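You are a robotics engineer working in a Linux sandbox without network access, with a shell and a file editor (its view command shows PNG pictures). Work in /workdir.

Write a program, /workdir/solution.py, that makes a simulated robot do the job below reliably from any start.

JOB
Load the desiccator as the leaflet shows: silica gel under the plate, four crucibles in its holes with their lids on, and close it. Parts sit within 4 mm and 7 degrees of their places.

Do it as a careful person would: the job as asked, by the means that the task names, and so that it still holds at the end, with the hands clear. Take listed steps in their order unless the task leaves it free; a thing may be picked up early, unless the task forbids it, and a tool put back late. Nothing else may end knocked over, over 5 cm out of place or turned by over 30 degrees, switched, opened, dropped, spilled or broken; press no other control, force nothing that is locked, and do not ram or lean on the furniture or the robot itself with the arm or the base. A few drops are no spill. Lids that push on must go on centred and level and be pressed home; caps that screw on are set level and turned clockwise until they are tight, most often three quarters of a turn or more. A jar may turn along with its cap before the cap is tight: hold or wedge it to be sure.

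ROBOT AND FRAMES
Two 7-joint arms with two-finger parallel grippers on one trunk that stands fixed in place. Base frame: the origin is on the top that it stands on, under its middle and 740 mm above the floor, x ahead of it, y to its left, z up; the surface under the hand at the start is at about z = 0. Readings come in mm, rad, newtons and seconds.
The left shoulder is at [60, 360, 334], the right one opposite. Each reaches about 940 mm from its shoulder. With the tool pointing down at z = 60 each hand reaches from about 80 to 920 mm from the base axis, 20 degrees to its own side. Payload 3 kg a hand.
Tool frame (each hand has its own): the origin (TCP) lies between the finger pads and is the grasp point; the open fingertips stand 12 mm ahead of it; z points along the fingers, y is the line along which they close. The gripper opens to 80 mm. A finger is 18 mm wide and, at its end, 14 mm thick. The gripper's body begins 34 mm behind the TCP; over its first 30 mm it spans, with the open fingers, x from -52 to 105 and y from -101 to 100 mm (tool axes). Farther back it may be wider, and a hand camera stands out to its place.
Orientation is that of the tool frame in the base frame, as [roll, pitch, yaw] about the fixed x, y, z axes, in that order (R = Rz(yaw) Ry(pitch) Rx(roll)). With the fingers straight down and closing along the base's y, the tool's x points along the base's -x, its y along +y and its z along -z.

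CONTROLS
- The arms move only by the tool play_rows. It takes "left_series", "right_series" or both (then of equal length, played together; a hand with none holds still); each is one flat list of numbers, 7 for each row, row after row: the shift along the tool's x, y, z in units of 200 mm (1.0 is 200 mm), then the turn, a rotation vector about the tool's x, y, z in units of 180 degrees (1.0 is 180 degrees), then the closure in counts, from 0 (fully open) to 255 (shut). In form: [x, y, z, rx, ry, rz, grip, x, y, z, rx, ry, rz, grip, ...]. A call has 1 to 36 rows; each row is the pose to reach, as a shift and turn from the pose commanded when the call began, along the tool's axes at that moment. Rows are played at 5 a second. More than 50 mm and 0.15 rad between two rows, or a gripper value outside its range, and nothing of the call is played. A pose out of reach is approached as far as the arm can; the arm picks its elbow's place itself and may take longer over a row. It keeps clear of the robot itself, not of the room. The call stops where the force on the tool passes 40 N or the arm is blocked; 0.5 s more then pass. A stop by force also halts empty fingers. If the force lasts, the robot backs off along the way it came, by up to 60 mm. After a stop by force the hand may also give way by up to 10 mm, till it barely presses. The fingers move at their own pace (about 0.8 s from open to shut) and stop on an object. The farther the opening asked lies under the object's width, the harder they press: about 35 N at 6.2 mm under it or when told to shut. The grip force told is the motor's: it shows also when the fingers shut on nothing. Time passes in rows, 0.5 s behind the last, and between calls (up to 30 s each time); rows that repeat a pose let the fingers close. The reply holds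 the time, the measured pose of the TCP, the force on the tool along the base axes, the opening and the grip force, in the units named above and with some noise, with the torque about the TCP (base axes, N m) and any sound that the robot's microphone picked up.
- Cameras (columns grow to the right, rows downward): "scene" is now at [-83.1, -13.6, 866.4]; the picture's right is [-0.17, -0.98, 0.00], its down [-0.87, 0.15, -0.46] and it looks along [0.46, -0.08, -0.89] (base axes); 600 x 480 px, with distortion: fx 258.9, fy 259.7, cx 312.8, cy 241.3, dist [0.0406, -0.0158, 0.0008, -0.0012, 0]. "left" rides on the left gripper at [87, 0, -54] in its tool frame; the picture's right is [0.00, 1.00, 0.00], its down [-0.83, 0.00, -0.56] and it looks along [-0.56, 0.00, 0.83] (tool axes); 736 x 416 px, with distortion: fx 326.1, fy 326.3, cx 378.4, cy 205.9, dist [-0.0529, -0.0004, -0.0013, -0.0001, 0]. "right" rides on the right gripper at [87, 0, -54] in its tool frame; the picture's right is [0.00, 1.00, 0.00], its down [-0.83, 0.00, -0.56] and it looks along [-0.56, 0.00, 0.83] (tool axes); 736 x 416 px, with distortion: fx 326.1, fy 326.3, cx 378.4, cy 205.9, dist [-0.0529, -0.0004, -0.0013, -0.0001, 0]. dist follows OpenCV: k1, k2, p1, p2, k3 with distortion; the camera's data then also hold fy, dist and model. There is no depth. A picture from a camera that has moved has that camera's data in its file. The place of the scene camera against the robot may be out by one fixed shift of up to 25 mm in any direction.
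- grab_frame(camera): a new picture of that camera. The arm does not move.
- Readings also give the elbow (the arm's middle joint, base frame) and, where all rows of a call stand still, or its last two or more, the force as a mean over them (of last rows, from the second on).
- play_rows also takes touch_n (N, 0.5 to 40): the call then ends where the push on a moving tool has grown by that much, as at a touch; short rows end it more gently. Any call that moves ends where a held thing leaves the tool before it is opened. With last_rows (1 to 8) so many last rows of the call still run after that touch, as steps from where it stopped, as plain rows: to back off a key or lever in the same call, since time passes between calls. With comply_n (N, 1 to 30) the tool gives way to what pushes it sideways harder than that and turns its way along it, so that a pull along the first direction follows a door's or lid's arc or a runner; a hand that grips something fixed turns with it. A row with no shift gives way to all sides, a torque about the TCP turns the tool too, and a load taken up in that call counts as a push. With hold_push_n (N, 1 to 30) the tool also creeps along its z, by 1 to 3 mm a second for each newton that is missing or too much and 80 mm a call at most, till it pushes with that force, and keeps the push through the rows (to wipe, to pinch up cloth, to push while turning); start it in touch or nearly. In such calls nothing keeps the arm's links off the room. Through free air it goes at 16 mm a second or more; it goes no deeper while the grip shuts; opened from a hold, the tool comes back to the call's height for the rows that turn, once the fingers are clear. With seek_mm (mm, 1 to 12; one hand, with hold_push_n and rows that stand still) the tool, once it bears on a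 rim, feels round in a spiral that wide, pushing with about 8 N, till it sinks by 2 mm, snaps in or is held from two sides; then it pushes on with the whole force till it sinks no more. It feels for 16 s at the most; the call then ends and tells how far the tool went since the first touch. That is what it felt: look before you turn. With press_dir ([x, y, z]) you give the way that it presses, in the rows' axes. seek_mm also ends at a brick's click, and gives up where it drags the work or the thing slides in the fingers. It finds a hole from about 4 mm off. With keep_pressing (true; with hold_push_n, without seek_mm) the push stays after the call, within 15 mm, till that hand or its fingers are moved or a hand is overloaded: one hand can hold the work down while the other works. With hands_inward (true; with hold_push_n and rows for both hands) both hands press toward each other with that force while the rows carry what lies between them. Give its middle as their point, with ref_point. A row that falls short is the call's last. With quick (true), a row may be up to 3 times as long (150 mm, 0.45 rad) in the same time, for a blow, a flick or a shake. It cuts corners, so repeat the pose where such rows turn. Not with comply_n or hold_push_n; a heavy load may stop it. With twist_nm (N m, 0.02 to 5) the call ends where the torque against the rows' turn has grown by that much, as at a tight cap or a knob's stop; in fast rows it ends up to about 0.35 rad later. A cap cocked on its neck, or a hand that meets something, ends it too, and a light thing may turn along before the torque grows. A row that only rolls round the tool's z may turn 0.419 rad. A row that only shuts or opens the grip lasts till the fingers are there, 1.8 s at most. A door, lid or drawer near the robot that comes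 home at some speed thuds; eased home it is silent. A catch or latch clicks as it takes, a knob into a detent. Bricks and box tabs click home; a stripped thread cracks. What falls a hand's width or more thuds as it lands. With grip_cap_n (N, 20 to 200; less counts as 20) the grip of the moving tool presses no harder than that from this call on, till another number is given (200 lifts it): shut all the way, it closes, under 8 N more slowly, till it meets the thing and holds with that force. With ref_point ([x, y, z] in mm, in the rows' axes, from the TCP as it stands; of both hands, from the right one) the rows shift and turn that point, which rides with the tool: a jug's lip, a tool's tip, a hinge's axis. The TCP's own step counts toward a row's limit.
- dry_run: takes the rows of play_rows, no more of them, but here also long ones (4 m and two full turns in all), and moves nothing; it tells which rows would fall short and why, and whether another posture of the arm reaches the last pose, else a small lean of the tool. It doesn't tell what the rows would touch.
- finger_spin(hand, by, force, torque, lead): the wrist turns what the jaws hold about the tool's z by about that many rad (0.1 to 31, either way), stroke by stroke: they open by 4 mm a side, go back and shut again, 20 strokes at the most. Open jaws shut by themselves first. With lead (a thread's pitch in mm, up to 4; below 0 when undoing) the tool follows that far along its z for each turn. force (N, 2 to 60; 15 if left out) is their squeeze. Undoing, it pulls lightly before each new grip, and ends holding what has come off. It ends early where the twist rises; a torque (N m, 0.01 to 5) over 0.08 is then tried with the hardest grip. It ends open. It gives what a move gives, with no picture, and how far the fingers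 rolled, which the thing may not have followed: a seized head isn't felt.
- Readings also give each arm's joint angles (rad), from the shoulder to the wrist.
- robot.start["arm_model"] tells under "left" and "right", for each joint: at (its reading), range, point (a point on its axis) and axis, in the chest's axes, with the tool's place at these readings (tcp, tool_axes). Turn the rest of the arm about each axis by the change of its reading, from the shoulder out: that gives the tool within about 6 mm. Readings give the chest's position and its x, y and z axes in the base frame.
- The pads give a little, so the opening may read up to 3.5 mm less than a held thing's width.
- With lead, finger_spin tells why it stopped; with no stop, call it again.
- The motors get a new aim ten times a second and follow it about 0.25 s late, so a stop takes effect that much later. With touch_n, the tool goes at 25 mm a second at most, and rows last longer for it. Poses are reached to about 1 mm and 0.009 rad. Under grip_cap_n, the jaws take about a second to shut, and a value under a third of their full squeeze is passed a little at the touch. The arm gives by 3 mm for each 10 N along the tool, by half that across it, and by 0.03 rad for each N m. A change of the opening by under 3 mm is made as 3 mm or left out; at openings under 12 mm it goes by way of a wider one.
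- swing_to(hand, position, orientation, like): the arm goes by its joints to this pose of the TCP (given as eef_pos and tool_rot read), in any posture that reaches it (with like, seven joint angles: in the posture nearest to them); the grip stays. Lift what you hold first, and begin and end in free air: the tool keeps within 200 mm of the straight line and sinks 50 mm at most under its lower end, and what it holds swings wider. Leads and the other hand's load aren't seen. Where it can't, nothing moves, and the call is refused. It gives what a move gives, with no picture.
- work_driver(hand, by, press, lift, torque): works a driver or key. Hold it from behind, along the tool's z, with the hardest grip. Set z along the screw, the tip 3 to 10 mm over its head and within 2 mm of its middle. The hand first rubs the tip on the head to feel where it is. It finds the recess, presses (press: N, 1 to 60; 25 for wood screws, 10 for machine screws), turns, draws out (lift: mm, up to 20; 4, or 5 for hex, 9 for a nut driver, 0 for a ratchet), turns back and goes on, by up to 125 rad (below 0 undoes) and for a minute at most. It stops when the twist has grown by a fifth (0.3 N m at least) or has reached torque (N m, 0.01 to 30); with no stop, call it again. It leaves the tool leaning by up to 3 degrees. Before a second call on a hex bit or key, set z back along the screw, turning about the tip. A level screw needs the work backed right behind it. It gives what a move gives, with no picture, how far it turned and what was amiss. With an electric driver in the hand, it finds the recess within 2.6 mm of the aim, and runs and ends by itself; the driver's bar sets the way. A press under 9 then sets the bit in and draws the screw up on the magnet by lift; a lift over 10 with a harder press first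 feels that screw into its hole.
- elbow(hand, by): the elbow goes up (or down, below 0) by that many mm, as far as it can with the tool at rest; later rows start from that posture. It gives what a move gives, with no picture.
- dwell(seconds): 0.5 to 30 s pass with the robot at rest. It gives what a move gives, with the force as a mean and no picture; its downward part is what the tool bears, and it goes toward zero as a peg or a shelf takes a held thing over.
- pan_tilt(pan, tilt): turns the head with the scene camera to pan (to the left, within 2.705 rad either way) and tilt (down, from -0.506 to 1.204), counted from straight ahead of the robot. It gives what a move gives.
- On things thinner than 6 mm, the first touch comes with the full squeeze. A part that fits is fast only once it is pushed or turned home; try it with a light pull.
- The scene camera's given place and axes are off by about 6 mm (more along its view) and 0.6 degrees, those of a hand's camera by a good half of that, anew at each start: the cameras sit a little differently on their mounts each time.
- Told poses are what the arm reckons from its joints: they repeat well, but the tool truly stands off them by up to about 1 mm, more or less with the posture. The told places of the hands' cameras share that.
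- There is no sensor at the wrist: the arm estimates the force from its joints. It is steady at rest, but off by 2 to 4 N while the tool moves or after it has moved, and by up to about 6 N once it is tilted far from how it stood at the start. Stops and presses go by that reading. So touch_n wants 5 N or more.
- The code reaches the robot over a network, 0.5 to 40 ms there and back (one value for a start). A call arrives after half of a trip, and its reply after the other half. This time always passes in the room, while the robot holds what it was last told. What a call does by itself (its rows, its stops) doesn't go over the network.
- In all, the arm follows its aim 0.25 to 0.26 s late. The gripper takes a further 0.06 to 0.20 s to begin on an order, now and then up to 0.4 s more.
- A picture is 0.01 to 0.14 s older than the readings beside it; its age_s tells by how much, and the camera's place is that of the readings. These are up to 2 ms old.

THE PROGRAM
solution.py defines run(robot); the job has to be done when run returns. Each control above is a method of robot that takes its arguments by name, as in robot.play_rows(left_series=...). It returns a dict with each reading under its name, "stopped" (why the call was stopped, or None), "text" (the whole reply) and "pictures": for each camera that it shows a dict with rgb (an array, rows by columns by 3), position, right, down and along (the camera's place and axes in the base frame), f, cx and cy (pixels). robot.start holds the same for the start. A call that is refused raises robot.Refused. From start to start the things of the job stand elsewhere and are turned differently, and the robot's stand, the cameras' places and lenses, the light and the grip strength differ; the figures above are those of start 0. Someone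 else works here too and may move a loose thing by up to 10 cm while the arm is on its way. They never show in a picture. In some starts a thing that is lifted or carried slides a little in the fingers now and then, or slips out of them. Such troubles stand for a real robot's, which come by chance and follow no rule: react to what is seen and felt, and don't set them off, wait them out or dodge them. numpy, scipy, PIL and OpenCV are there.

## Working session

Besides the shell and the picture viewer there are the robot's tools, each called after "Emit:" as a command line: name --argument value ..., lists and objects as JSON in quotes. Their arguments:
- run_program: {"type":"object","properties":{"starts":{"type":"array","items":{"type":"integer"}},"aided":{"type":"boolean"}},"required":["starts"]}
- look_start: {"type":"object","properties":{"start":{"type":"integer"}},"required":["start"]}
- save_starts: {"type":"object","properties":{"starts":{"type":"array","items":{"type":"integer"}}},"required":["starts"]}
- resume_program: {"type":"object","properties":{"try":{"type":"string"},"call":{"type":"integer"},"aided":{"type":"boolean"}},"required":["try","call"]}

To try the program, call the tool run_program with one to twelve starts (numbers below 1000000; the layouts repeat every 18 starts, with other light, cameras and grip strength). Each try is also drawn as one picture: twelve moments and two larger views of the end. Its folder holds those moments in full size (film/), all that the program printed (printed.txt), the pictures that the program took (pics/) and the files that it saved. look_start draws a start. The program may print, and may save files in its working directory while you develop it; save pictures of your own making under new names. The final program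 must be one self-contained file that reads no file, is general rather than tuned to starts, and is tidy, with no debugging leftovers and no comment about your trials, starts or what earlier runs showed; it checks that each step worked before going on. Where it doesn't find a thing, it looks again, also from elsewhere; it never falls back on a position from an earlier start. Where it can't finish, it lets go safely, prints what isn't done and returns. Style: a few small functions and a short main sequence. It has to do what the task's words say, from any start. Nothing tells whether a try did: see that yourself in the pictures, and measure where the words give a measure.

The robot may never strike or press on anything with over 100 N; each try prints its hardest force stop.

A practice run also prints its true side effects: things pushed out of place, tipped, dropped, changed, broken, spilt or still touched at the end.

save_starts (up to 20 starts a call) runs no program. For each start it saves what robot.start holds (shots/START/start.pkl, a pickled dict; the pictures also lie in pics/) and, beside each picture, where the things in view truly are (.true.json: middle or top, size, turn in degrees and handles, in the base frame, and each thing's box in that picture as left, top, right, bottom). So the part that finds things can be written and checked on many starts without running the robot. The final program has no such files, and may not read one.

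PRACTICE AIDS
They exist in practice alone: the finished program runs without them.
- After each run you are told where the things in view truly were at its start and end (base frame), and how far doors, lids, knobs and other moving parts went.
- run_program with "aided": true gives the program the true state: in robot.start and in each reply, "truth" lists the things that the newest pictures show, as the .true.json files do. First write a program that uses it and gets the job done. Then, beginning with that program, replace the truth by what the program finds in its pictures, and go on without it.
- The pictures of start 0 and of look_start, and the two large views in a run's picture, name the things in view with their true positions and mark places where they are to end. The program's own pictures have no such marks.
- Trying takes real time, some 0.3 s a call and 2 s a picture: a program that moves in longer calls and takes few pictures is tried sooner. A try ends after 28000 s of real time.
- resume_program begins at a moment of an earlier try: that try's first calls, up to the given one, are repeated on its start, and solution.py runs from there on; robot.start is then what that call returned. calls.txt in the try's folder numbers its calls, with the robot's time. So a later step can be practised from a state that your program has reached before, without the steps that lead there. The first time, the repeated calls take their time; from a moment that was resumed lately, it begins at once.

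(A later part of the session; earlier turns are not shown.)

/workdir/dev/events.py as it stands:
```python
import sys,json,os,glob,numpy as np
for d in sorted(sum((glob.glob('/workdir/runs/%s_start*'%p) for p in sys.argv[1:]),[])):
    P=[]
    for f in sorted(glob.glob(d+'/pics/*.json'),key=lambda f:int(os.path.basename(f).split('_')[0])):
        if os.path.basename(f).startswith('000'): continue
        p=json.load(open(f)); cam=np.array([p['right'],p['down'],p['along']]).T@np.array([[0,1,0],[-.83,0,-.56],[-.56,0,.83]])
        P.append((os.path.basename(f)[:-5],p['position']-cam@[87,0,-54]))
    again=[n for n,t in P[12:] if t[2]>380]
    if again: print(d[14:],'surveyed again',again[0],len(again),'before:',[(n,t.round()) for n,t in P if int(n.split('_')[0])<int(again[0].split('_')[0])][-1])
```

View /tmp/b.png

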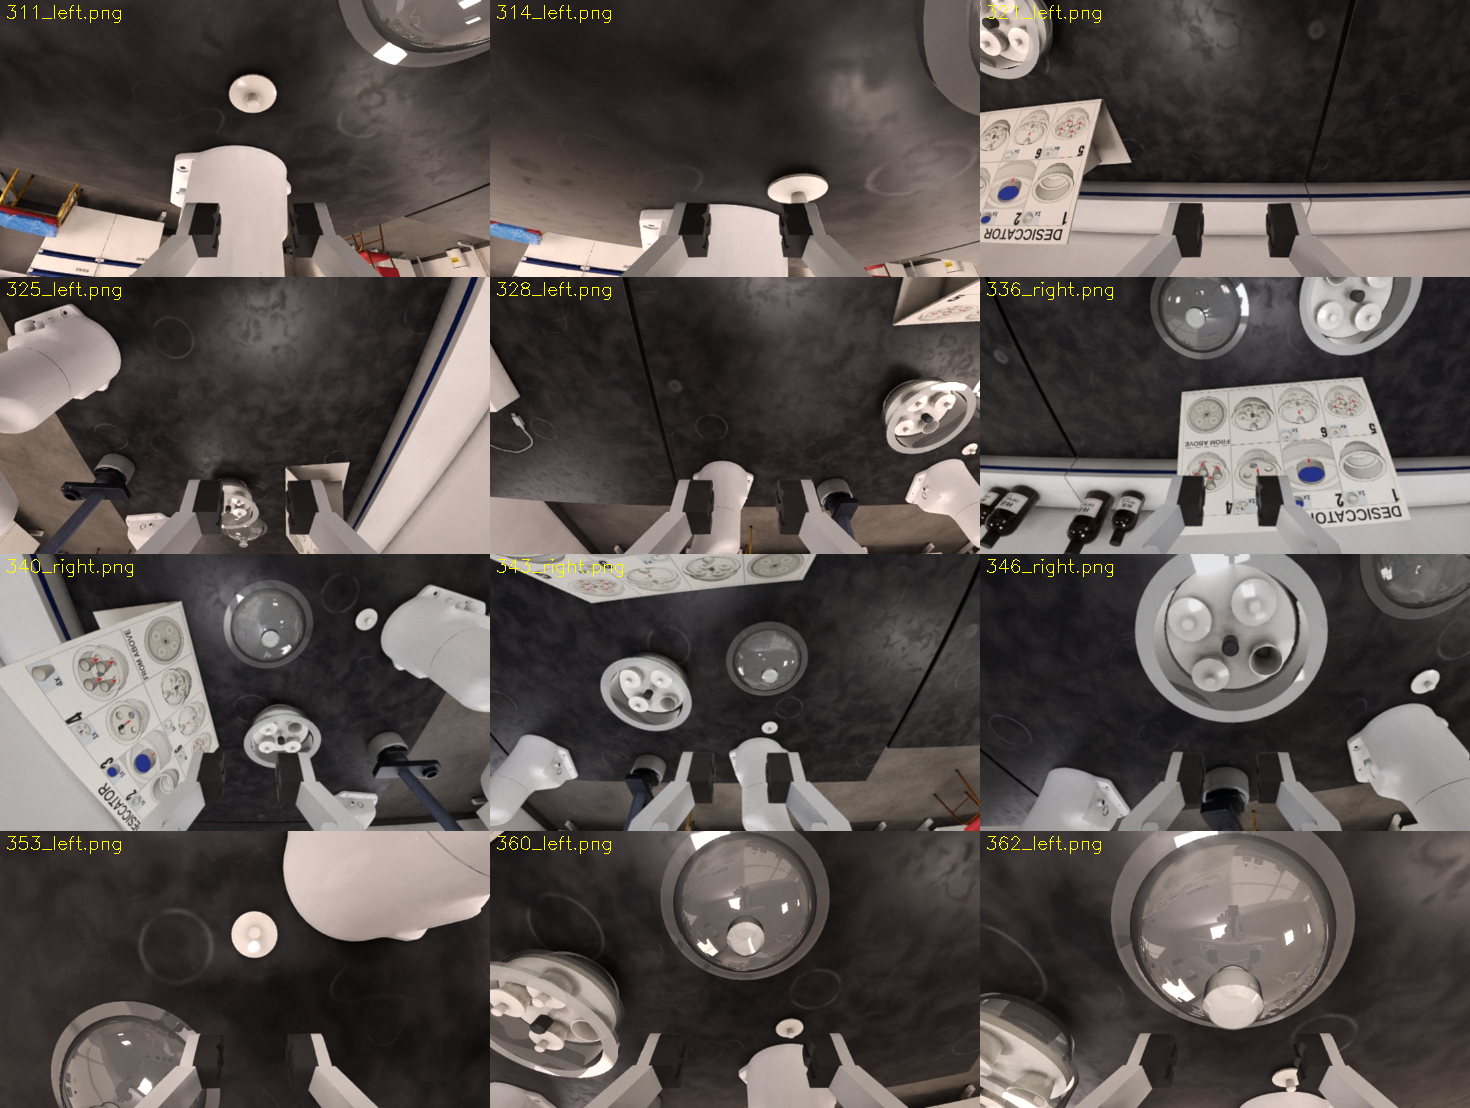

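Emit:
run_program --starts '[6024,6025,6026,6027,6028,6029,7021,7023,7025,7028,7031,7035]' --aided false

```text
start 6024: the program ran to its end; ended at 495 s after 364 calls; force stops 0; side effects: none; picture: runs/061_start6024/film.png
truly, at the start (base frame, mm): glass desiccator middle [346.0, -177.0, 46.0], turned 89.0 degrees; silica gel tin middle [162.0, -122.0, 12.0], turned -89.0 degrees; porcelain plate middle [488.0, 23.0, 24.0], turned 90.0 degrees; crucible middle [213.0, 18.0, 19.0], turned 24.0 degrees; crucible middle [337.0, -26.0, 19.0], turned 45.0 degrees; crucible lid middle [471.0, -592.0, 12.0], turned 176.0 degrees; crucible middle [165.0, 214.0, 19.0], turned 67.0 degrees; crucible lid middle [315.0, -482.0, 12.0], turned -119.0 degrees; crucible middle [579.0, 146.0, 19.0], turned 171.0 degrees; crucible lid middle [226.0, -321.0, 12.0], turned 8.0 degrees; desiccator lid middle [457.0, -385.0, 38.0], turned 177.0 degrees; leaflet middle [713.0, -124.0, 133.0], turned -92.0 degrees
truly, at the end (base frame, mm): glass desiccator middle [346.0, -177.0, 46.0], turned 89.0 degrees; porcelain plate middle [347.0, -176.0, 66.0], turned 1.0 degrees; crucible lid middle [314.0, -210.0, 75.0], turned -57.0 degrees; crucible middle [314.0, -210.0, 51.0], turned -134.0 degrees; crucible lid middle [380.0, -209.0, 75.0], turned 162.0 degrees; crucible lid middle [313.0, -144.0, 75.0], turned -44.0 degrees; crucible middle [380.0, -209.0, 51.0], turned -158.0 degrees; crucible lid middle [380.0, -142.0, 75.0], turned 53.0 degrees; desiccator lid middle [346.0, -176.0, 130.0], turned -167.0 degrees
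The desiccator is loaded and closed.

start 6025: the program ran to its end; ended at 433 s after 317 calls; force stops 0; side effects: none; picture: runs/061_start6025/film.png
truly, at the start (base frame, mm): glass desiccator middle [390.0, -39.0, 46.0], turned 94.0 degrees; silica gel tin middle [352.0, 331.0, 12.0], turned 19.0 degrees; porcelain plate middle [468.0, 185.0, 24.0], turned 106.0 degrees; crucible middle [268.0, 209.0, 19.0], turned 100.0 degrees; crucible lid middle [372.0, -455.0, 12.0], turned 20.0 degrees; crucible middle [92.0, 92.0, 19.0], turned 122.0 degrees; crucible lid middle [256.0, -210.0, 12.0], turned -48.0 degrees; crucible middle [472.0, 328.0, 19.0], turned 112.0 degrees; crucible lid middle [183.0, -22.0, 12.0], turned -9.0 degrees; crucible middle [369.0, 436.0, 19.0], turned -33.0 degrees; crucible lid middle [162.0, -274.0, 12.0], turned -28.0 degrees; desiccator lid middle [419.0, -253.0, 38.0], turned -89.0 degrees; leaflet middle [706.0, 69.0, 133.0], turned -96.0 degrees
truly, at the end (base frame, mm): glass desiccator middle [391.0, -39.0, 46.0], turned 94.0 degrees; porcelain plate middle [392.0, -38.0, 66.0], turned -1.0 degrees; crucible lid middle [427.0, -4.0, 75.0], turned 123.0 degrees; crucible middle [359.0, -70.0, 51.0], turned -43.0 degrees; crucible lid middle [360.0, -5.0, 75.0], turned -82.0 degrees; crucible lid middle [425.0, -71.0, 75.0], turned 83.0 degrees; crucible middle [359.0, -4.0, 51.0], turned 28.0 degrees; crucible lid middle [359.0, -71.0, 75.0], turned -88.0 degrees; desiccator lid middle [390.0, -39.0, 130.0], turned -89.0 degrees
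The desiccator is loaded and closed.

start 6026: the program ran to its end; ended at 471 s after 347 calls; force stops 0; side effects: none; picture: runs/061_start6026/film.png
truly, at the start (base frame, mm): glass desiccator middle [370.0, -154.0, 46.0], turned 5.0 degrees; silica gel tin middle [141.0, 63.0, 12.0], turned -46.0 degrees; porcelain plate middle [468.0, 117.0, 24.0], turned 127.0 degrees; crucible middle [505.0, 322.0, 19.0], turned -126.0 degrees; crucible middle [203.0, -39.0, 19.0], turned 69.0 degrees; crucible lid middle [190.0, -136.0, 12.0], turned 99.0 degrees; crucible middle [230.0, 142.0, 19.0], turned -153.0 degrees; crucible lid middle [158.0, -230.0, 12.0], turned -64.0 degrees; crucible middle [262.0, 39.0, 19.0], turned -34.0 degrees; crucible lid middle [257.0, -511.0, 12.0], turned -90.0 degrees; desiccator lid middle [410.0, -406.0, 38.0], turned 93.0 degrees; leaflet middle [697.0, -116.0, 133.0], turned -91.0 degrees
truly, at the end (base frame, mm): glass desiccator middle [426.0, -231.0, 46.0], turned 7.0 degrees; porcelain plate middle [426.0, -233.0, 66.0], turned 90.0 degrees; crucible lid middle [393.0, -267.0, 75.0], turned 86.0 degrees; crucible lid middle [460.0, -266.0, 75.0], turned 64.0 degrees; crucible lid middle [459.0, -200.0, 75.0], turned -54.0 degrees; crucible middle [393.0, -267.0, 50.0], turned 23.0 degrees; crucible lid middle [395.0, -200.0, 75.0], turned -58.0 degrees; desiccator lid middle [425.0, -231.0, 130.0], turned -161.0 degrees
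The desiccator is loaded and closed.

start 6027: the program ran to its end; ended at 654 s after 472 calls; force stops 0; side effects: none; picture: runs/061_start6027/film.png
truly, at the start (base frame, mm): glass desiccator middle [285.0, -142.0, 46.0], turned 91.0 degrees; silica gel tin middle [101.0, -50.0, 12.0], turned -52.0 degrees; porcelain plate middle [379.0, 54.0, 24.0], turned 93.0 degrees; crucible middle [251.0, 135.0, 19.0], turned -114.0 degrees; crucible lid middle [125.0, -148.0, 12.0], turned -136.0 degrees; crucible middle [600.0, 166.0, 19.0], turned 48.0 degrees; crucible lid middle [303.0, -547.0, 12.0], turned 118.0 degrees; crucible middle [338.0, 281.0, 19.0], turned -19.0 degrees; crucible lid middle [215.0, -335.0, 12.0], turned 97.0 degrees; crucible middle [132.0, 120.0, 19.0], turned 36.0 degrees; desiccator lid middle [391.0, -376.0, 38.0], turned 75.0 degrees; leaflet middle [644.0, -145.0, 133.0], turned -87.0 degrees; bottle cap middle [875.0, -592.0, 197.0], turned -102.0 degrees
truly, at the end (base frame, mm): glass desiccator middle [285.0, -141.0, 46.0], turned 91.0 degrees; porcelain plate middle [287.0, -140.0, 66.0], turned 9.0 degrees; crucible lid middle [325.0, -167.0, 75.0], turned 41.0 degrees; crucible lid middle [315.0, -101.0, 75.0], turned -53.0 degrees; crucible middle [314.0, -102.0, 51.0], turned -131.0 degrees; crucible lid middle [249.0, -113.0, 75.0], turned -151.0 degrees; crucible lid middle [260.0, -178.0, 75.0], turned -146.0 degrees; desiccator lid middle [286.0, -142.0, 130.0], turned -162.0 degrees
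The desiccator is loaded and closed.

start 6028: the program ran to its end; ended at 494 s after 361 calls; force stops 0; side effects: none; picture: runs/061_start6028/film.png
truly, at the start (base frame, mm): glass desiccator middle [333.0, -101.0, 46.0], turned 94.0 degrees; silica gel tin middle [117.0, -51.0, 12.0], turned -99.0 degrees; porcelain plate middle [527.0, 242.0, 24.0], turned 40.0 degrees; crucible middle [557.0, -152.0, 19.0], turned -94.0 degrees; crucible lid middle [299.0, 45.0, 12.0], turned -163.0 degrees; crucible middle [176.0, 218.0, 19.0], turned -143.0 degrees; crucible lid middle [143.0, -226.0, 12.0], turned 94.0 degrees; crucible middle [414.0, 59.0, 19.0], turned -20.0 degrees; crucible lid middle [186.0, -146.0, 12.0], turned -17.0 degrees; crucible middle [330.0, 188.0, 19.0], turned 66.0 degrees; crucible lid middle [509.0, -547.0, 12.0], turned 8.0 degrees; desiccator lid middle [448.0, -331.0, 38.0], turned 96.0 degrees; leaflet middle [706.0, -203.0, 133.0], turned -90.0 degrees; bottle cap middle [925.0, -592.0, 197.0], turned -102.0 degrees
truly, at the end (base frame, mm): glass desiccator middle [333.0, -102.0, 46.0], turned 93.0 degrees; porcelain plate middle [333.0, -104.0, 66.0], turned -1.0 degrees; crucible middle [367.0, -72.0, 50.0], turned 97.0 degrees; crucible lid middle [366.0, -73.0, 75.0], turned -2.0 degrees; crucible lid middle [301.0, -71.0, 75.0], turned 51.0 degrees; crucible lid middle [299.0, -137.0, 75.0], turned 58.0 degrees; crucible lid middle [366.0, -138.0, 75.0], turned -25.0 degrees; desiccator lid middle [333.0, -103.0, 130.0], turned 96.0 degrees
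The desiccator is loaded and closed.

start 6029: the program ran to its end; ended at 432 s after 320 calls; force stops 0; side effects: none; picture: runs/061_start6029/film.png
truly, at the start (base frame, mm): glass desiccator middle [358.0, -78.0, 46.0], turned -13.0 degrees; silica gel tin middle [148.0, 134.0, 12.0], turned -87.0 degrees; porcelain plate middle [500.0, 209.0, 24.0], turned -92.0 degrees; crucible middle [350.0, 434.0, 19.0], turned 79.0 degrees; crucible lid middle [85.0, -210.0, 12.0], turned 30.0 degrees; crucible middle [315.0, 353.0, 19.0], turned -3.0 degrees; crucible lid middle [525.0, -55.0, 12.0], turned -51.0 degrees; crucible middle [194.0, 273.0, 19.0], turned 164.0 degrees; crucible lid middle [135.0, -119.0, 12.0], turned -87.0 degrees; crucible middle [588.0, 378.0, 19.0], turned 139.0 degrees; crucible lid middle [348.0, -468.0, 12.0], turned -148.0 degrees; desiccator lid middle [555.0, -445.0, 38.0], turned -180.0 degrees; leaflet middle [706.0, 26.0, 133.0], turned -94.0 degrees
truly, at the end (base frame, mm): glass desiccator middle [358.0, -78.0, 46.0], turned -13.0 degrees; porcelain plate middle [359.0, -78.0, 66.0], turned 179.0 degrees; crucible lid middle [326.0, -110.0, 75.0], turned 90.0 degrees; crucible lid middle [392.0, -45.0, 75.0], turned -36.0 degrees; crucible lid middle [392.0, -110.0, 75.0], turned -116.0 degrees; crucible middle [393.0, -45.0, 50.0], turned -158.0 degrees; crucible lid middle [326.0, -44.0, 75.0], turned -150.0 degrees; desiccator lid middle [358.0, -78.0, 130.0], turned -180.0 degrees
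The desiccator is loaded and closed.

start 7021: the program ran to its end; ended at 472 s after 335 calls; force stops 0; side effects: none; picture: runs/061_start7021/film.png
truly, at the start (base frame, mm): glass desiccator middle [367.0, -39.0, 46.0], turned 97.0 degrees; silica gel tin middle [150.0, 70.0, 12.0], turned 70.0 degrees; porcelain plate middle [463.0, 191.0, 24.0], turned 123.0 degrees; crucible middle [188.0, 157.0, 19.0], turned 2.0 degrees; crucible lid middle [177.0, -99.0, 12.0], turned -138.0 degrees; crucible middle [272.0, 311.0, 19.0], turned -144.0 degrees; crucible lid middle [304.0, -482.0, 12.0], turned -14.0 degrees; crucible middle [481.0, 349.0, 19.0], turned 78.0 degrees; crucible lid middle [198.0, -270.0, 12.0], turned 66.0 degrees; crucible middle [459.0, 417.0, 19.0], turned -11.0 degrees; crucible lid middle [322.0, -263.0, 12.0], turned -85.0 degrees; desiccator lid middle [455.0, -265.0, 38.0], turned 90.0 degrees; leaflet middle [694.0, -118.0, 133.0], turned -86.0 degrees
truly, at the end (base frame, mm): glass desiccator middle [367.0, -39.0, 46.0], turned 97.0 degrees; porcelain plate middle [367.0, -38.0, 66.0], turned -1.0 degrees; crucible lid middle [401.0, -5.0, 75.0], turned -62.0 degrees; crucible lid middle [333.0, -4.0, 75.0], turned 149.0 degrees; crucible middle [333.0, -70.0, 51.0], turned -45.0 degrees; crucible lid middle [399.0, -71.0, 75.0], turned -39.0 degrees; crucible middle [334.0, -4.0, 51.0], turned -161.0 degrees; crucible lid middle [333.0, -70.0, 75.0], turned -137.0 degrees; desiccator lid middle [368.0, -39.0, 130.0], turned 90.0 degrees
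The desiccator is loaded and closed.

start 7023: the program ran to its end; ended at 657 s after 482 calls; force stops 0; side effects: none; picture: runs/061_start7023/film.png
truly, at the start (base frame, mm): glass desiccator middle [309.0, -156.0, 46.0], turned 91.0 degrees; silica gel tin middle [219.0, 127.0, 12.0], turned -174.0 degrees; porcelain plate middle [355.0, 56.0, 24.0], turned -167.0 degrees; crucible middle [296.0, 198.0, 19.0], turned -84.0 degrees; crucible lid middle [340.0, -557.0, 12.0], turned 119.0 degrees; crucible middle [465.0, 272.0, 19.0], turned -160.0 degrees; crucible lid middle [216.0, -335.0, 12.0], turned 54.0 degrees; crucible middle [336.0, 281.0, 19.0], turned -144.0 degrees; crucible lid middle [88.0, -196.0, 12.0], turned -59.0 degrees; crucible middle [78.0, 60.0, 19.0], turned 132.0 degrees; desiccator lid middle [405.0, -365.0, 38.0], turned 90.0 degrees; leaflet middle [628.0, -182.0, 133.0], turned -93.0 degrees
truly, at the end (base frame, mm): glass desiccator middle [309.0, -156.0, 46.0], turned 91.0 degrees; porcelain plate middle [308.0, -157.0, 66.0], turned 90.0 degrees; crucible middle [342.0, -124.0, 50.0], turned 22.0 degrees; crucible lid middle [342.0, -126.0, 75.0], turned -138.0 degrees; crucible lid middle [276.0, -123.0, 75.0], turned 158.0 degrees; crucible lid middle [341.0, -192.0, 75.0], turned 148.0 degrees; crucible lid middle [275.0, -190.0, 75.0], turned 17.0 degrees; desiccator lid middle [309.0, -156.0, 130.0], turned 120.0 degrees
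The desiccator is loaded and closed.

start 7025: the program ran to its end; ended at 453 s after 330 calls; force stops 0; side effects: none; picture: runs/061_start7025/film.png
truly, at the start (base frame, mm): glass desiccator middle [349.0, -54.0, 46.0], turned 83.0 degrees; silica gel tin middle [177.0, 140.0, 12.0], turned 71.0 degrees; porcelain plate middle [407.0, 196.0, 24.0], turned 85.0 degrees; crucible middle [206.0, 232.0, 19.0], turned -29.0 degrees; crucible lid middle [521.0, 47.0, 12.0], turned -5.0 degrees; crucible middle [283.0, 132.0, 19.0], turned -6.0 degrees; crucible lid middle [136.0, 6.0, 12.0], turned -77.0 degrees; crucible middle [627.0, 264.0, 19.0], turned 28.0 degrees; crucible lid middle [419.0, -397.0, 12.0], turned -174.0 degrees; crucible middle [219.0, 306.0, 19.0], turned -19.0 degrees; crucible lid middle [126.0, -190.0, 12.0], turned -108.0 degrees; desiccator lid middle [455.0, -265.0, 38.0], turned 90.0 degrees; leaflet middle [690.0, -95.0, 133.0], turned -91.0 degrees
truly, at the end (base frame, mm): glass desiccator middle [348.0, -54.0, 46.0], turned 83.0 degrees; porcelain plate middle [347.0, -56.0, 66.0], turned -1.0 degrees; crucible lid middle [379.0, -88.0, 75.0], turned 142.0 degrees; crucible lid middle [313.0, -23.0, 75.0], turned -170.0 degrees; crucible middle [313.0, -89.0, 51.0], turned -97.0 degrees; crucible lid middle [313.0, -88.0, 75.0], turned 154.0 degrees; crucible middle [314.0, -22.0, 51.0], turned -48.0 degrees; crucible lid middle [380.0, -23.0, 75.0], turned -169.0 degrees; desiccator lid middle [348.0, -53.0, 130.0], turned 90.0 degrees
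The desiccator is loaded and closed.

start 7028: the program ran to its end; ended at 422 s after 300 calls; force stops 0; side effects: none; picture: runs/061_start7028/film.png
truly, at the start (base frame, mm): glass desiccator middle [251.0, -141.0, 46.0], turned -88.0 degrees; silica gel tin middle [182.0, 46.0, 12.0], turned -49.0 degrees; porcelain plate middle [449.0, 113.0, 24.0], turned 178.0 degrees; crucible middle [398.0, -16.0, 19.0], turned 137.0 degrees; crucible lid middle [521.0, -129.0, 12.0], turned -2.0 degrees; crucible middle [611.0, 198.0, 19.0], turned -92.0 degrees; crucible lid middle [423.0, -145.0, 12.0], turned 131.0 degrees; crucible middle [223.0, 174.0, 19.0], turned 64.0 degrees; crucible lid middle [269.0, -374.0, 12.0], turned -91.0 degrees; crucible middle [313.0, 256.0, 19.0], turned 126.0 degrees; crucible lid middle [175.0, -294.0, 12.0], turned 39.0 degrees; desiccator lid middle [441.0, -363.0, 38.0], turned 93.0 degrees; leaflet middle [684.0, -88.0, 133.0], turned -93.0 degrees
truly, at the end (base frame, mm): glass desiccator middle [283.0, -75.0, 46.0], turned -92.0 degrees; porcelain plate middle [285.0, -74.0, 66.0], turned 88.0 degrees; crucible middle [316.0, -108.0, 51.0], turned 103.0 degrees; crucible lid middle [320.0, -39.0, 75.0], turned -173.0 degrees; crucible middle [319.0, -42.0, 51.0], turned 155.0 degrees; crucible lid middle [316.0, -106.0, 75.0], turned 91.0 degrees; crucible middle [250.0, -106.0, 51.0], turned -69.0 degrees; crucible lid middle [254.0, -39.0, 75.0], turned -96.0 degrees; crucible lid middle [175.0, -294.0, 12.0], turned 39.0 degrees; desiccator lid middle [441.0, -363.0, 38.0], turned 93.0 degrees; leaflet middle [684.0, -88.0, 133.0], turned -93.0 degrees
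Stopped: series must be a list of 7 to 252 entries. Not in place: lid, cover.

start 7031: the program ran to its end; ended at 516 s after 388 calls; force stops 0; side effects: none; picture: runs/061_start7031/film.png
truly, at the start (base frame, mm): glass desiccator middle [345.0, -96.0, 46.0], turned 83.0 degrees; silica gel tin middle [100.0, 142.0, 12.0], turned 41.0 degrees; porcelain plate middle [429.0, 123.0, 24.0], turned 95.0 degrees; crucible middle [543.0, -52.0, 19.0], turned -83.0 degrees; crucible lid middle [167.0, -150.0, 12.0], turned 163.0 degrees; crucible middle [361.0, 257.0, 19.0], turned -60.0 degrees; crucible lid middle [283.0, -314.0, 12.0], turned 126.0 degrees; crucible middle [524.0, 310.0, 19.0], turned -97.0 degrees; crucible middle [264.0, 73.0, 19.0], turned 102.0 degrees; crucible lid middle [208.0, -356.0, 12.0], turned 104.0 degrees; desiccator lid middle [455.0, -322.0, 38.0], turned 90.0 degrees; leaflet middle [702.0, -81.0, 133.0], turned -91.0 degrees; bottle cap middle [925.0, -542.0, 197.0], turned -102.0 degrees
truly, at the end (base frame, mm): glass desiccator middle [344.0, -95.0, 46.0], turned 83.0 degrees; porcelain plate middle [344.0, -94.0, 66.0], turned -1.0 degrees; crucible lid middle [376.0, -127.0, 75.0], turned -92.0 degrees; crucible lid middle [378.0, -61.0, 75.0], turned -34.0 degrees; crucible middle [310.0, -127.0, 50.0], turned 142.0 degrees; crucible lid middle [310.0, -127.0, 75.0], turned -79.0 degrees; crucible middle [311.0, -61.0, 51.0], turned 86.0 degrees; crucible lid middle [311.0, -61.0, 75.0], turned -122.0 degrees; desiccator lid middle [345.0, -95.0, 130.0], turned 90.0 degrees
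The desiccator is loaded and closed.

start 7035: the program ran to its end; ended at 564 s after 396 calls; force stops 0; side effects: none; picture: runs/061_start7035/film.png
truly, at the start (base frame, mm): glass desiccator middle [285.0, -141.0, 46.0], turned 91.0 degrees; silica gel tin middle [101.0, -50.0, 12.0], turned -52.0 degrees; porcelain plate middle [379.0, 54.0, 24.0], turned 93.0 degrees; crucible middle [251.0, 135.0, 19.0], turned -114.0 degrees; crucible lid middle [125.0, -148.0, 12.0], turned -136.0 degrees; crucible middle [600.0, 167.0, 19.0], turned 48.0 degrees; crucible lid middle [303.0, -547.0, 12.0], turned 118.0 degrees; crucible middle [338.0, 281.0, 19.0], turned -19.0 degrees; crucible lid middle [216.0, -335.0, 12.0], turned 97.0 degrees; crucible middle [132.0, 120.0, 19.0], turned 36.0 degrees; desiccator lid middle [391.0, -375.0, 38.0], turned 75.0 degrees; leaflet middle [644.0, -144.0, 133.0], turned -87.0 degrees
truly, at the end (base frame, mm): glass desiccator middle [285.0, -141.0, 46.0], turned 91.0 degrees; porcelain plate middle [284.0, -141.0, 66.0], turned 0.0 degrees; crucible lid middle [316.0, -174.0, 75.0], turned 28.0 degrees; crucible lid middle [317.0, -108.0, 75.0], turned -46.0 degrees; crucible middle [317.0, -108.0, 51.0], turned 42.0 degrees; crucible lid middle [251.0, -107.0, 75.0], turned -157.0 degrees; crucible lid middle [250.0, -174.0, 75.0], turned -160.0 degrees; desiccator lid middle [286.0, -142.0, 130.0], turned 165.0 degrees
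The desiccator is loaded and closed.
```

```bash
cd /workdir && python dev/events.py 061; tail -30 runs/061_start7028/calls.txt | cut -c1-200; cat runs/061_start7028/printed.txt; cat dev/tcps.py; python dev/tcps.py runs/061_start7028 0 400
```

```text
061_start6027 surveyed again 180_left 6 before: ('168_left', array([379.,  55.,  77.]))
270 380.8 s swing_to
271 380.9 s dry_run
272 382.0 s play_rows
273 382.0 s grab_frame
274 383.4 s play_rows
275 383.4 s grab_frame
276 385.4 s play_rows
277 387.3 s play_rows
278 389.1 s play_rows
279 391.2 s swing_to
280 391.3 s dry_run
281 391.3 s grab_frame
282 393.2 s play_rows
283 396.1 s play_rows
284 397.5 s play_rows
285 398.6 s play_rows
286 400.3 s play_rows
287 401.4 s play_rows
288 401.5 s grab_frame
289 406.3 s swing_to
290 406.4 s dry_run
291 406.4 s grab_frame
292 414.2 s swing_to
293 414.2 s dry_run
294 415.2 s play_rows
295 415.2 s grab_frame
296 416.6 s play_rows
297 418.5 s play_rows
298 419.8 s play_rows
299 422.0 s play_rows
Stopped: series must be a list of 7 to 252 entries. Not in place: lid, cover.
import sys,json,os,glob,numpy as np
d='/workdir/runs/'+sys.argv[1]; lo,hi=map(int,sys.argv[2:4])
for f in sorted(glob.glob(d+'/pics/*.json'),key=lambda f:int(os.path.basename(f).split('_')[0])):
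    n=int(os.path.basename(f).split('_')[0])
    if lo<=n<=hi:
        p=json.load(open(f)); cam=np.array([p['right'],p['down'],p['along']]).T@np.array([[0,1,0],[-.83,0,-.56],[-.56,0,.83]])
        print(os.path.basename(f)[:-5],(p['position']-cam@[87,0,-54]).round(1),'yaw %.0f'%np.degrees(np.arctan2(-cam[1,0],-cam[0,0])))
```

View /workdir/runs/061_start7028/film.png

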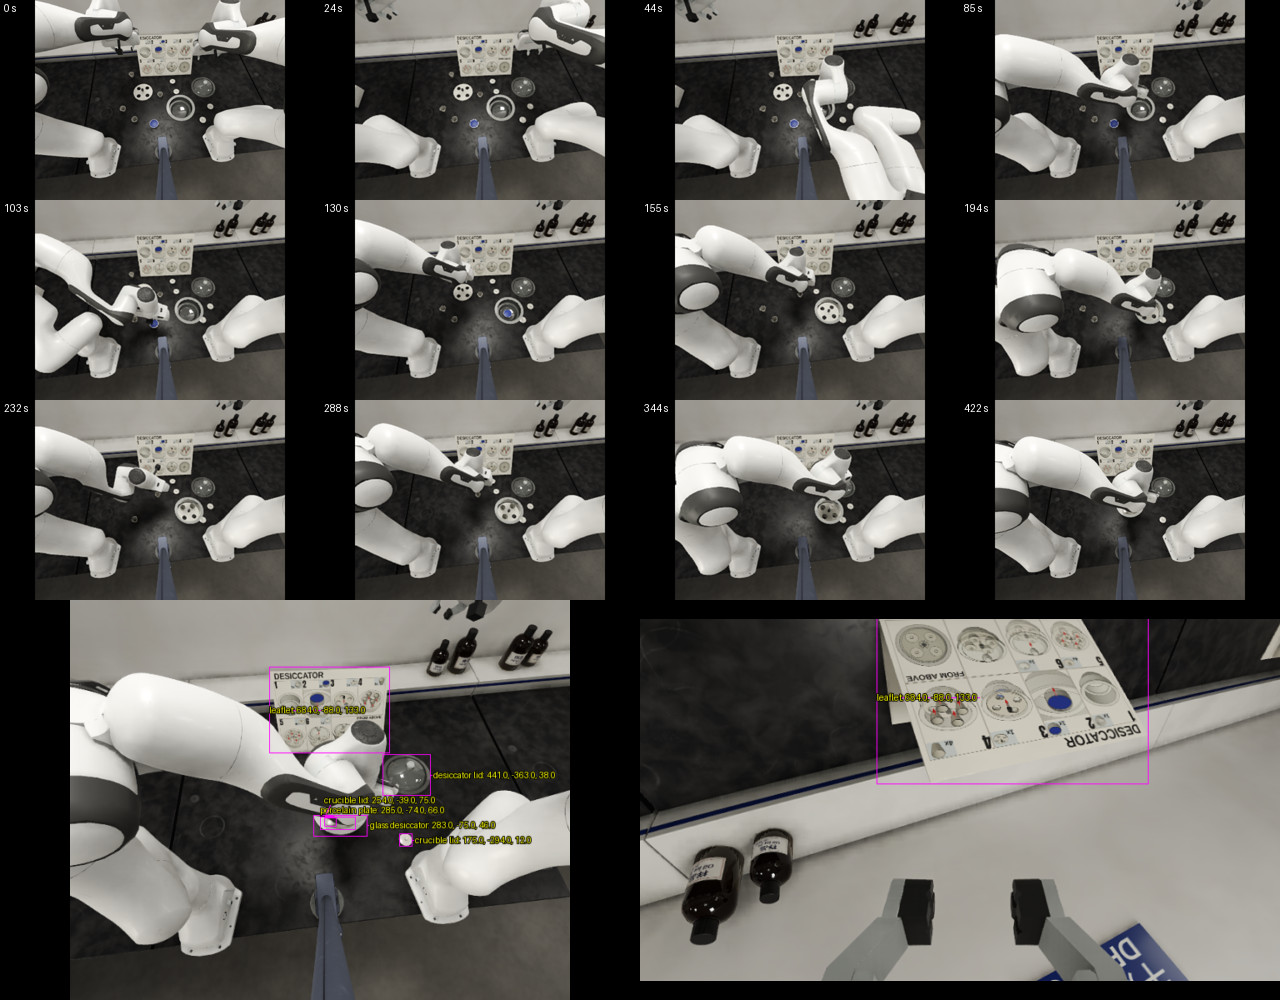

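```bash
cd /workdir && python dev/tcps.py 061_start7028 0 400; python - <<'E'
import glob,os,cv2,numpy as np
d='runs/061_start7028'
P=[f for f in sorted(glob.glob(d+'/pics/*.png'),key=lambda f:int(os.path.basename(f).split('_')[0]))]
P=P[13:22]+P[-6:]
im=[cv2.putText(cv2.resize(cv2.imread(f),(490,277)),os.path.basename(f),(5,18),0,.6,(0,255,255),1) for f in P]
cv2.imwrite('/tmp/b.png',np.vstack([np.hstack(im[i:i+3]) for i in (0,3,6,9,12)]))
E
```

```text
000_left [553.4 167.9 329.4] yaw 0
000_scene [-76.4  -9.  764.1] yaw 174
000_right [ 449.5 -307.4  318.3] yaw -0
008_left [400.5 299.8 400.2] yaw 0
013_left [420.1 418.9 399.9] yaw -90
016_left [519.8 299.6 399.7] yaw -180
025_right [ 399.3 -300.3  400.2] yaw -0
029_right [ 418.7 -419.3  400. ] yaw 90
033_right [ 518.7 -300.2  399.8] yaw 180
038_right [ 252.4 -144.5  235. ] yaw 160
041_right [ 253.7 -143.8  234.9] yaw 45
045_right [ 253.1 -144.7  234.4] yaw -69
054_left [ 250.2 -141.8  233.5] yaw 129
057_left [ 249.9 -143.3  233.7] yaw -116
061_left [ 251.5 -143.1  233.7] yaw -2
066_left [291.  -66.7 211. ] yaw -27
075_left [309.3 -32.5 210.9] yaw -27
081_left [180.8  45.9 145.6] yaw 165
083_left [180.9  44.4  53.1] yaw 165
092_left [ 226.  -192.2  234.6] yaw 165
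100_left [ 227.1 -192.4  235. ] yaw 165
105_left [447.9 113.1 162. ] yaw 165
107_left [448.4 112.5  76.7] yaw 165
114_left [ 226.6 -193.6  235.5] yaw 78
122_left [ 227.9 -193.7  234.9] yaw 78
127_left [397.3 -16.6 154.4] yaw 165
129_left [398.2 -16.7  66.1] yaw 165
136_left [ 225.  -193.1  235.1] yaw 136
144_left [ 226.3 -192.2  235. ] yaw 136
150_left [610.9 196.6 154.4] yaw -30
152_left [612.1 197.4  66.1] yaw -30
158_left [ 225.6 -194.   235.1] yaw -133
166_left [ 226.3 -194.4  235.2] yaw -134
172_left [366.  287.3 137.7] yaw 30
174_left [328.3 264.3  60.9] yaw 30
183_left [398.3   0.5 132.8] yaw 150
193_left [399.5   0.6 154.5] yaw 165
195_left [398.2   1.   65.9] yaw 165
205_left [ 227.6 -194.   235.2] yaw -41
213_left [ 227.9 -194.7  235.5] yaw -41
217_left [282.4 157.9 137.2] yaw -15
219_left [240.2 169.3  61.8] yaw -15
228_left [398.3   0.6 133.2] yaw 150
238_left [399.6  -0.5 154.7] yaw 165
240_left [398.9   0.4  65.4] yaw 165
247_left [ 226.7 -193.7  234.9] yaw -133
255_left [ 226.8 -193.1  234.8] yaw -133
256_left [ 227.  -193.2  234.6] yaw -133
257_left [ 226.9 -193.1  234.6] yaw -133
258_left [ 226.8 -193.2  234.5] yaw -133
263_left [ 422.3 -145.6  143.7] yaw 165
265_left [ 422.8 -145.3   52.9] yaw 165
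272_left [ 226.1 -193.   235.7] yaw 134
279_left [ 226.3 -193.   235.6] yaw 134
287_left [ 521.1 -128.8  143.4] yaw 30
289_left [ 522.4 -129.3   52.6] yaw 30
297_left [ 225.4 -193.7  235.1] yaw -134
304_left [ 225.3 -194.6  234.9] yaw -134
309_left [ 270.  -373.4  143.2] yaw -30
312_left [ 270.2 -374.8   53.3] yaw -30
318_left [ 227.4 -193.9  234.9] yaw -41
325_left [ 226.5 -193.9  234.6] yaw -41
329_left [ 174.6 -295.1  143.7] yaw -120
333_left [ 264.9 -117.   210.6] yaw -26
```

View /tmp/b.png

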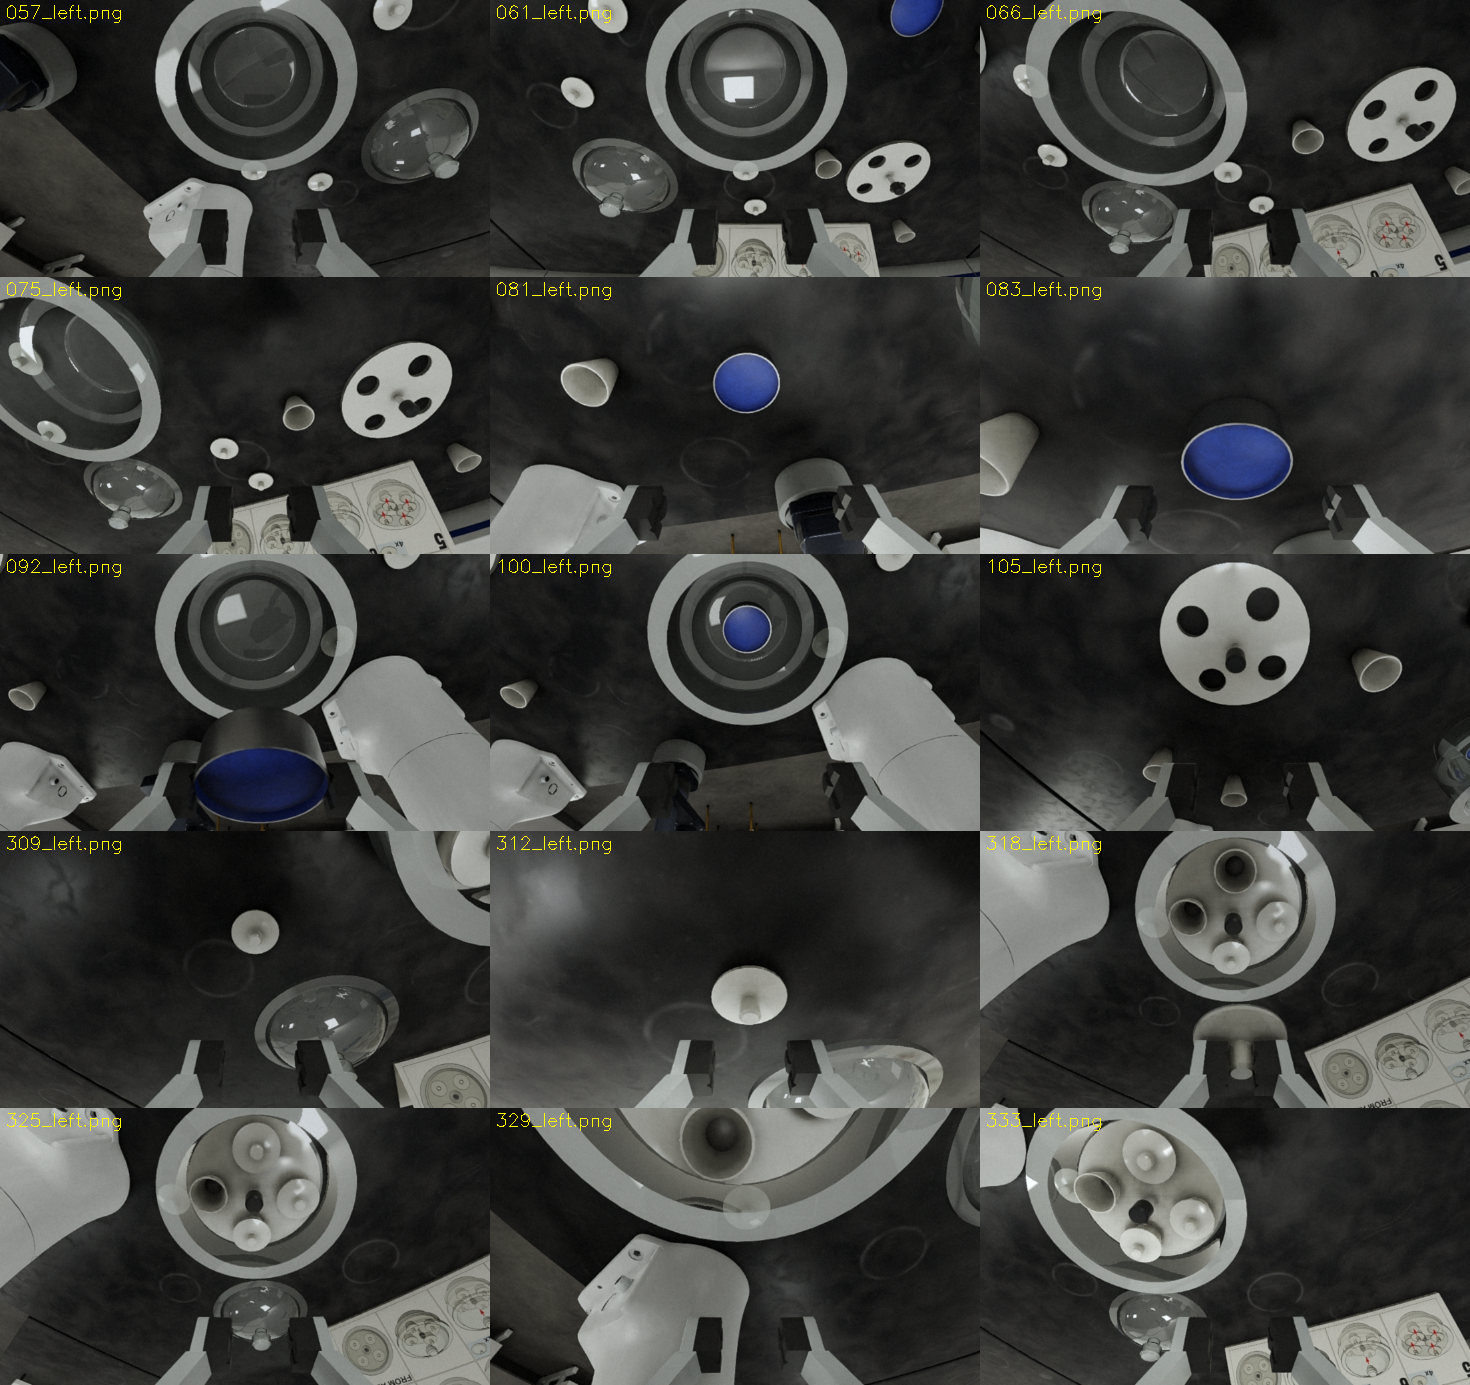

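```bash
cd /workdir && python dev/tcps.py 061_start6026 40 135; echo; python dev/tcps.py 061_start6027 140 260; python - <<'E'
import glob,os,cv2,numpy as np
def pics(d,lo,hi): return [f for f in sorted(glob.glob(d+'/pics/*.png'),key=lambda f:int(os.path.basename(f).split('_')[0])) if lo<=int(os.path.basename(f).split('_')[0])<=hi]
P=pics('runs/061_start6027',160,260)
P=P[:3]+P[-9:]
Q=pics('runs/061_start6026',55,125)[:6]
P=P+Q
im=[cv2.putText(cv2.resize(cv2.imread(f),(430,243)),f.split('start')[1][:4]+' '+os.path.basename(f),(5,18),0,.6,(0,255,255),1) for f in P]
while len(im)%3: im.append(im[0]*0)
cv2.imwrite('/tmp/b.png',np.vstack([np.hstack(im[i:i+3]) for i in range(0,len(im),3)]))
E
```

```text
041_right [ 370.3 -151.7  235.3] yaw 79
045_right [ 370.4 -152.8  235.3] yaw -35
052_left [ 370.2 -155.2  233.4] yaw 139
056_left [ 370.7 -156.5  233.6] yaw -106
060_left [ 371.6 -155.6  233.8] yaw 8
068_right [139.9  63.3 146.1] yaw -180
070_right [138.5  64.1  52.9] yaw -180
081_right [ 368.1 -152.9  235.1] yaw 165
084_right [ 424.3 -229.5  234.6] yaw 135
093_right [ 424.9 -229.   234.6] yaw 135
097_right [465.9 116.9 162.1] yaw 165
100_right [466.7 118.   75.2] yaw 165
107_right [ 424.5 -229.7  234.3] yaw 128
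115_right [ 423.7 -229.   234.6] yaw 128
120_right [228.3 143.3 154.1] yaw 165
122_right [228.8 142.9  66.3] yaw 165
129_right [ 423.8 -230.1  235. ] yaw 135

147_left [ 284.8 -140.2  234.6] yaw 165
152_left [519.6 159.7 134. ] yaw 150
160_left [ 284.5 -140.5  234.9] yaw 165
166_left [377.8  55.6 161.3] yaw 120
168_left [378.6  55.4  76.5] yaw 120
180_left [400.3 300.2 400.6] yaw -0
184_left [420.  419.8 399.9] yaw -90
188_left [519.2 300.7 400.1] yaw 180
195_right [ 401.2 -299.6  400.3] yaw -0
200_right [ 420.8 -418.9  400.4] yaw 90
203_right [ 520.4 -298.6  400. ] yaw -180
212_left [ 284.3 -139.4  234.4] yaw 165
217_left [377.5  57.  161.6] yaw 120
220_left [376.7  55.1  76.5] yaw 120
231_left [ 285.7 -141.2  234.6] yaw 26
239_left [ 285.2 -140.9  234.9] yaw 27
247_left [ 285.5 -140.2  234.7] yaw 27
255_left [519.5 162.3 154.1] yaw 165
257_left [519.5 160.8  66.2] yaw 165
```

View /tmp/b.png

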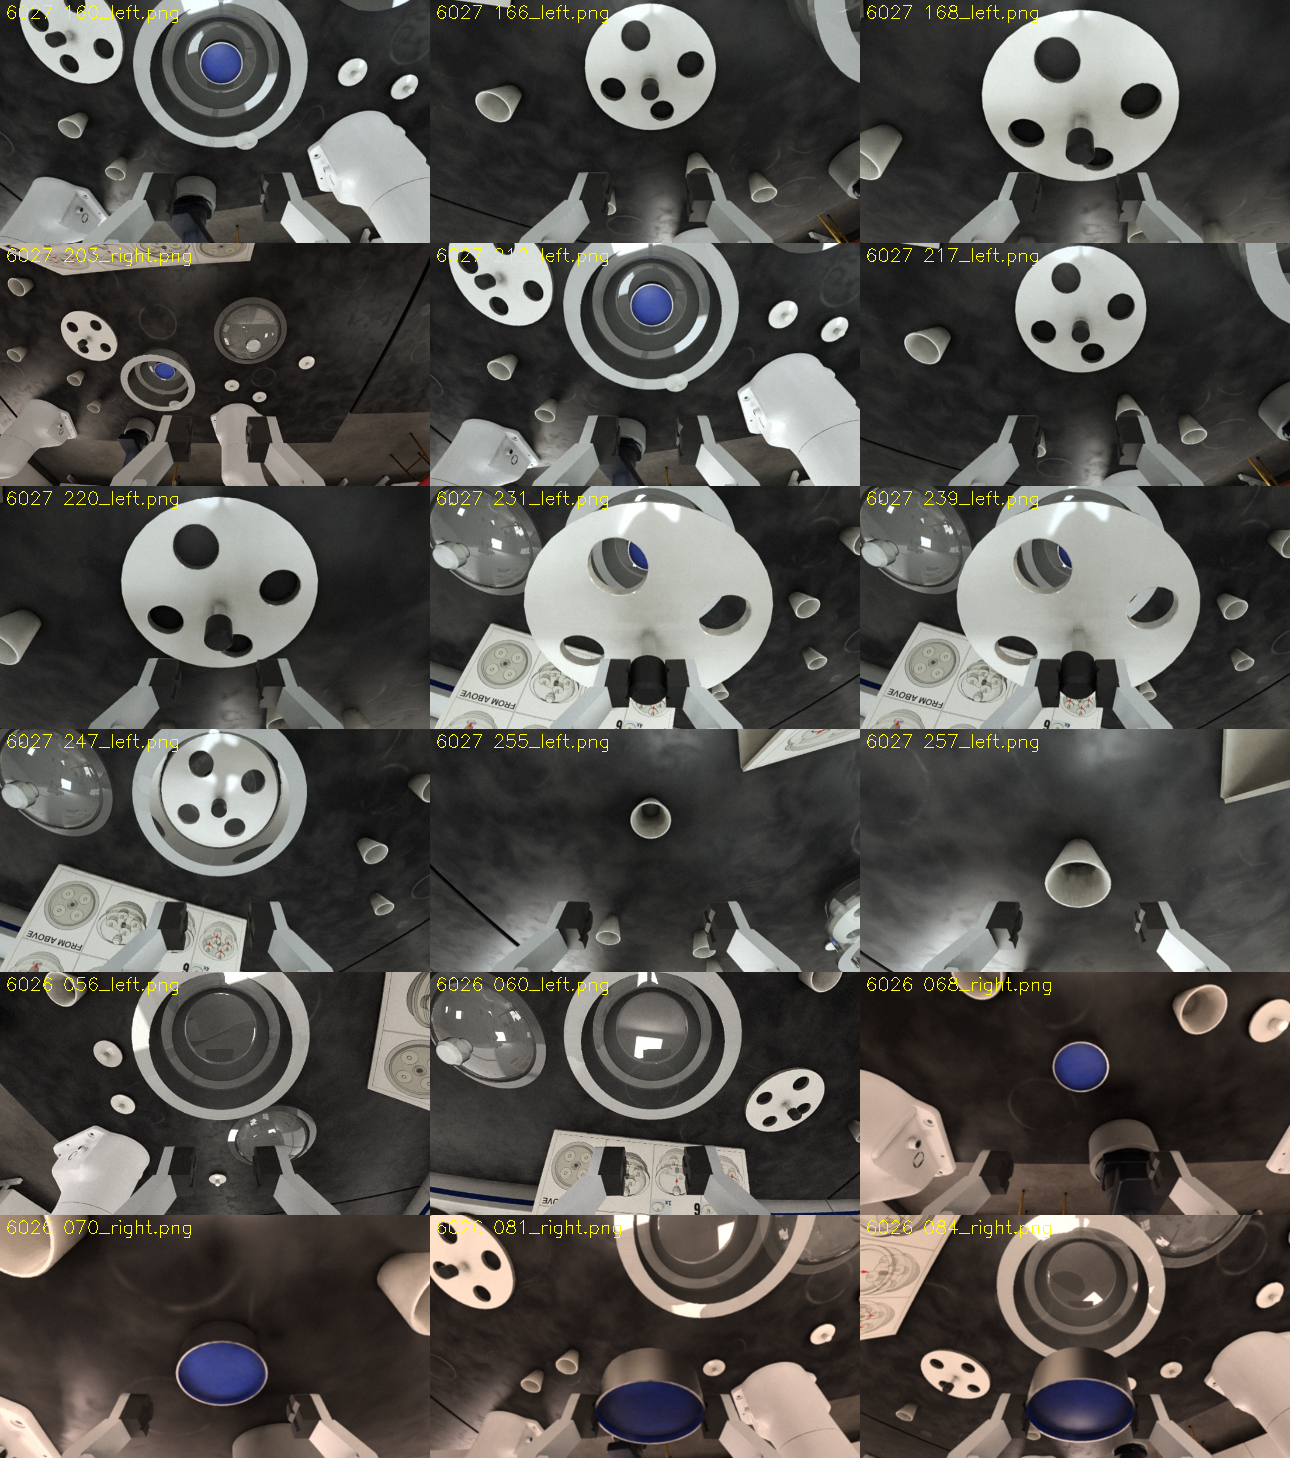

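Emit:
look_start --start 6014

```text
clock: 0.0
left_eef_pos: [602.3, 113.0, 333.3]
left_tool_rot: [3.141, 0.002, 3.14]
left_force: [0.0, 0.0, 0.0]
left_wrist_torque: [0.0, 0.0, 0.0]
left_grip_width: 80.0
left_grip_force: 0.0
left_joint angles: [0.346, 0.143, 0.086, 1.883, -0.014, 1.115, 0.436]
left_elbow: [177.0, 309.9, 635.0]
right_eef_pos: [533.7, -280.5, 371.9]
right_tool_rot: [3.14, 0.0, 3.138]
right_force: [0.0, 0.0, 0.0]
right_wrist_torque: [0.0, 0.0, 0.0]
right_grip_width: 80.0
right_grip_force: 0.1
right_joint angles: [0.072, -0.232, 0.087, 2.224, 0.024, 1.148, 0.152]
right_elbow: [67.0, -352.1, 659.9]
chest position: [-0.1, -0.1, 334.0]
chest axes: [[1.0, 0.0, 0.0], [0.0, 1.0, 0.0], [0.0, 0.0, 1.0]]
head pan, tilt: [-0.01, 1.063]
pictures: runs/062_start6014/pics/000_scene.png, runs/062_start6014/pics/000_right.png, runs/062_start6014/pics/000_left.png
```

```bash
cd /workdir && ls runs/062_start6014/pics; cat runs/062_start6014/pics/000_scene.true.json 2>/dev/null | head -c 1500; python - <<'E'
import cv2,numpy as np
a=cv2.imread('/workdir/runs/062_start6014/pics/000_scene.png'); b=cv2.imread('/workdir/runs/062_start6014/pics/000_right.png')
a=cv2.resize(a,None,fx=2.2,fy=2.2,interpolation=cv2.INTER_CUBIC); b=cv2.resize(b,(a.shape[1],int(b.shape[0]*a.shape[1]/b.shape[1])),interpolation=cv2.INTER_CUBIC)
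cv2.imwrite('/tmp/b.png',np.vstack([a[150:900],b]))
E
```

```text
000_left.json
000_left.png
000_right.json
000_right.png
000_scene.json
000_scene.png
```

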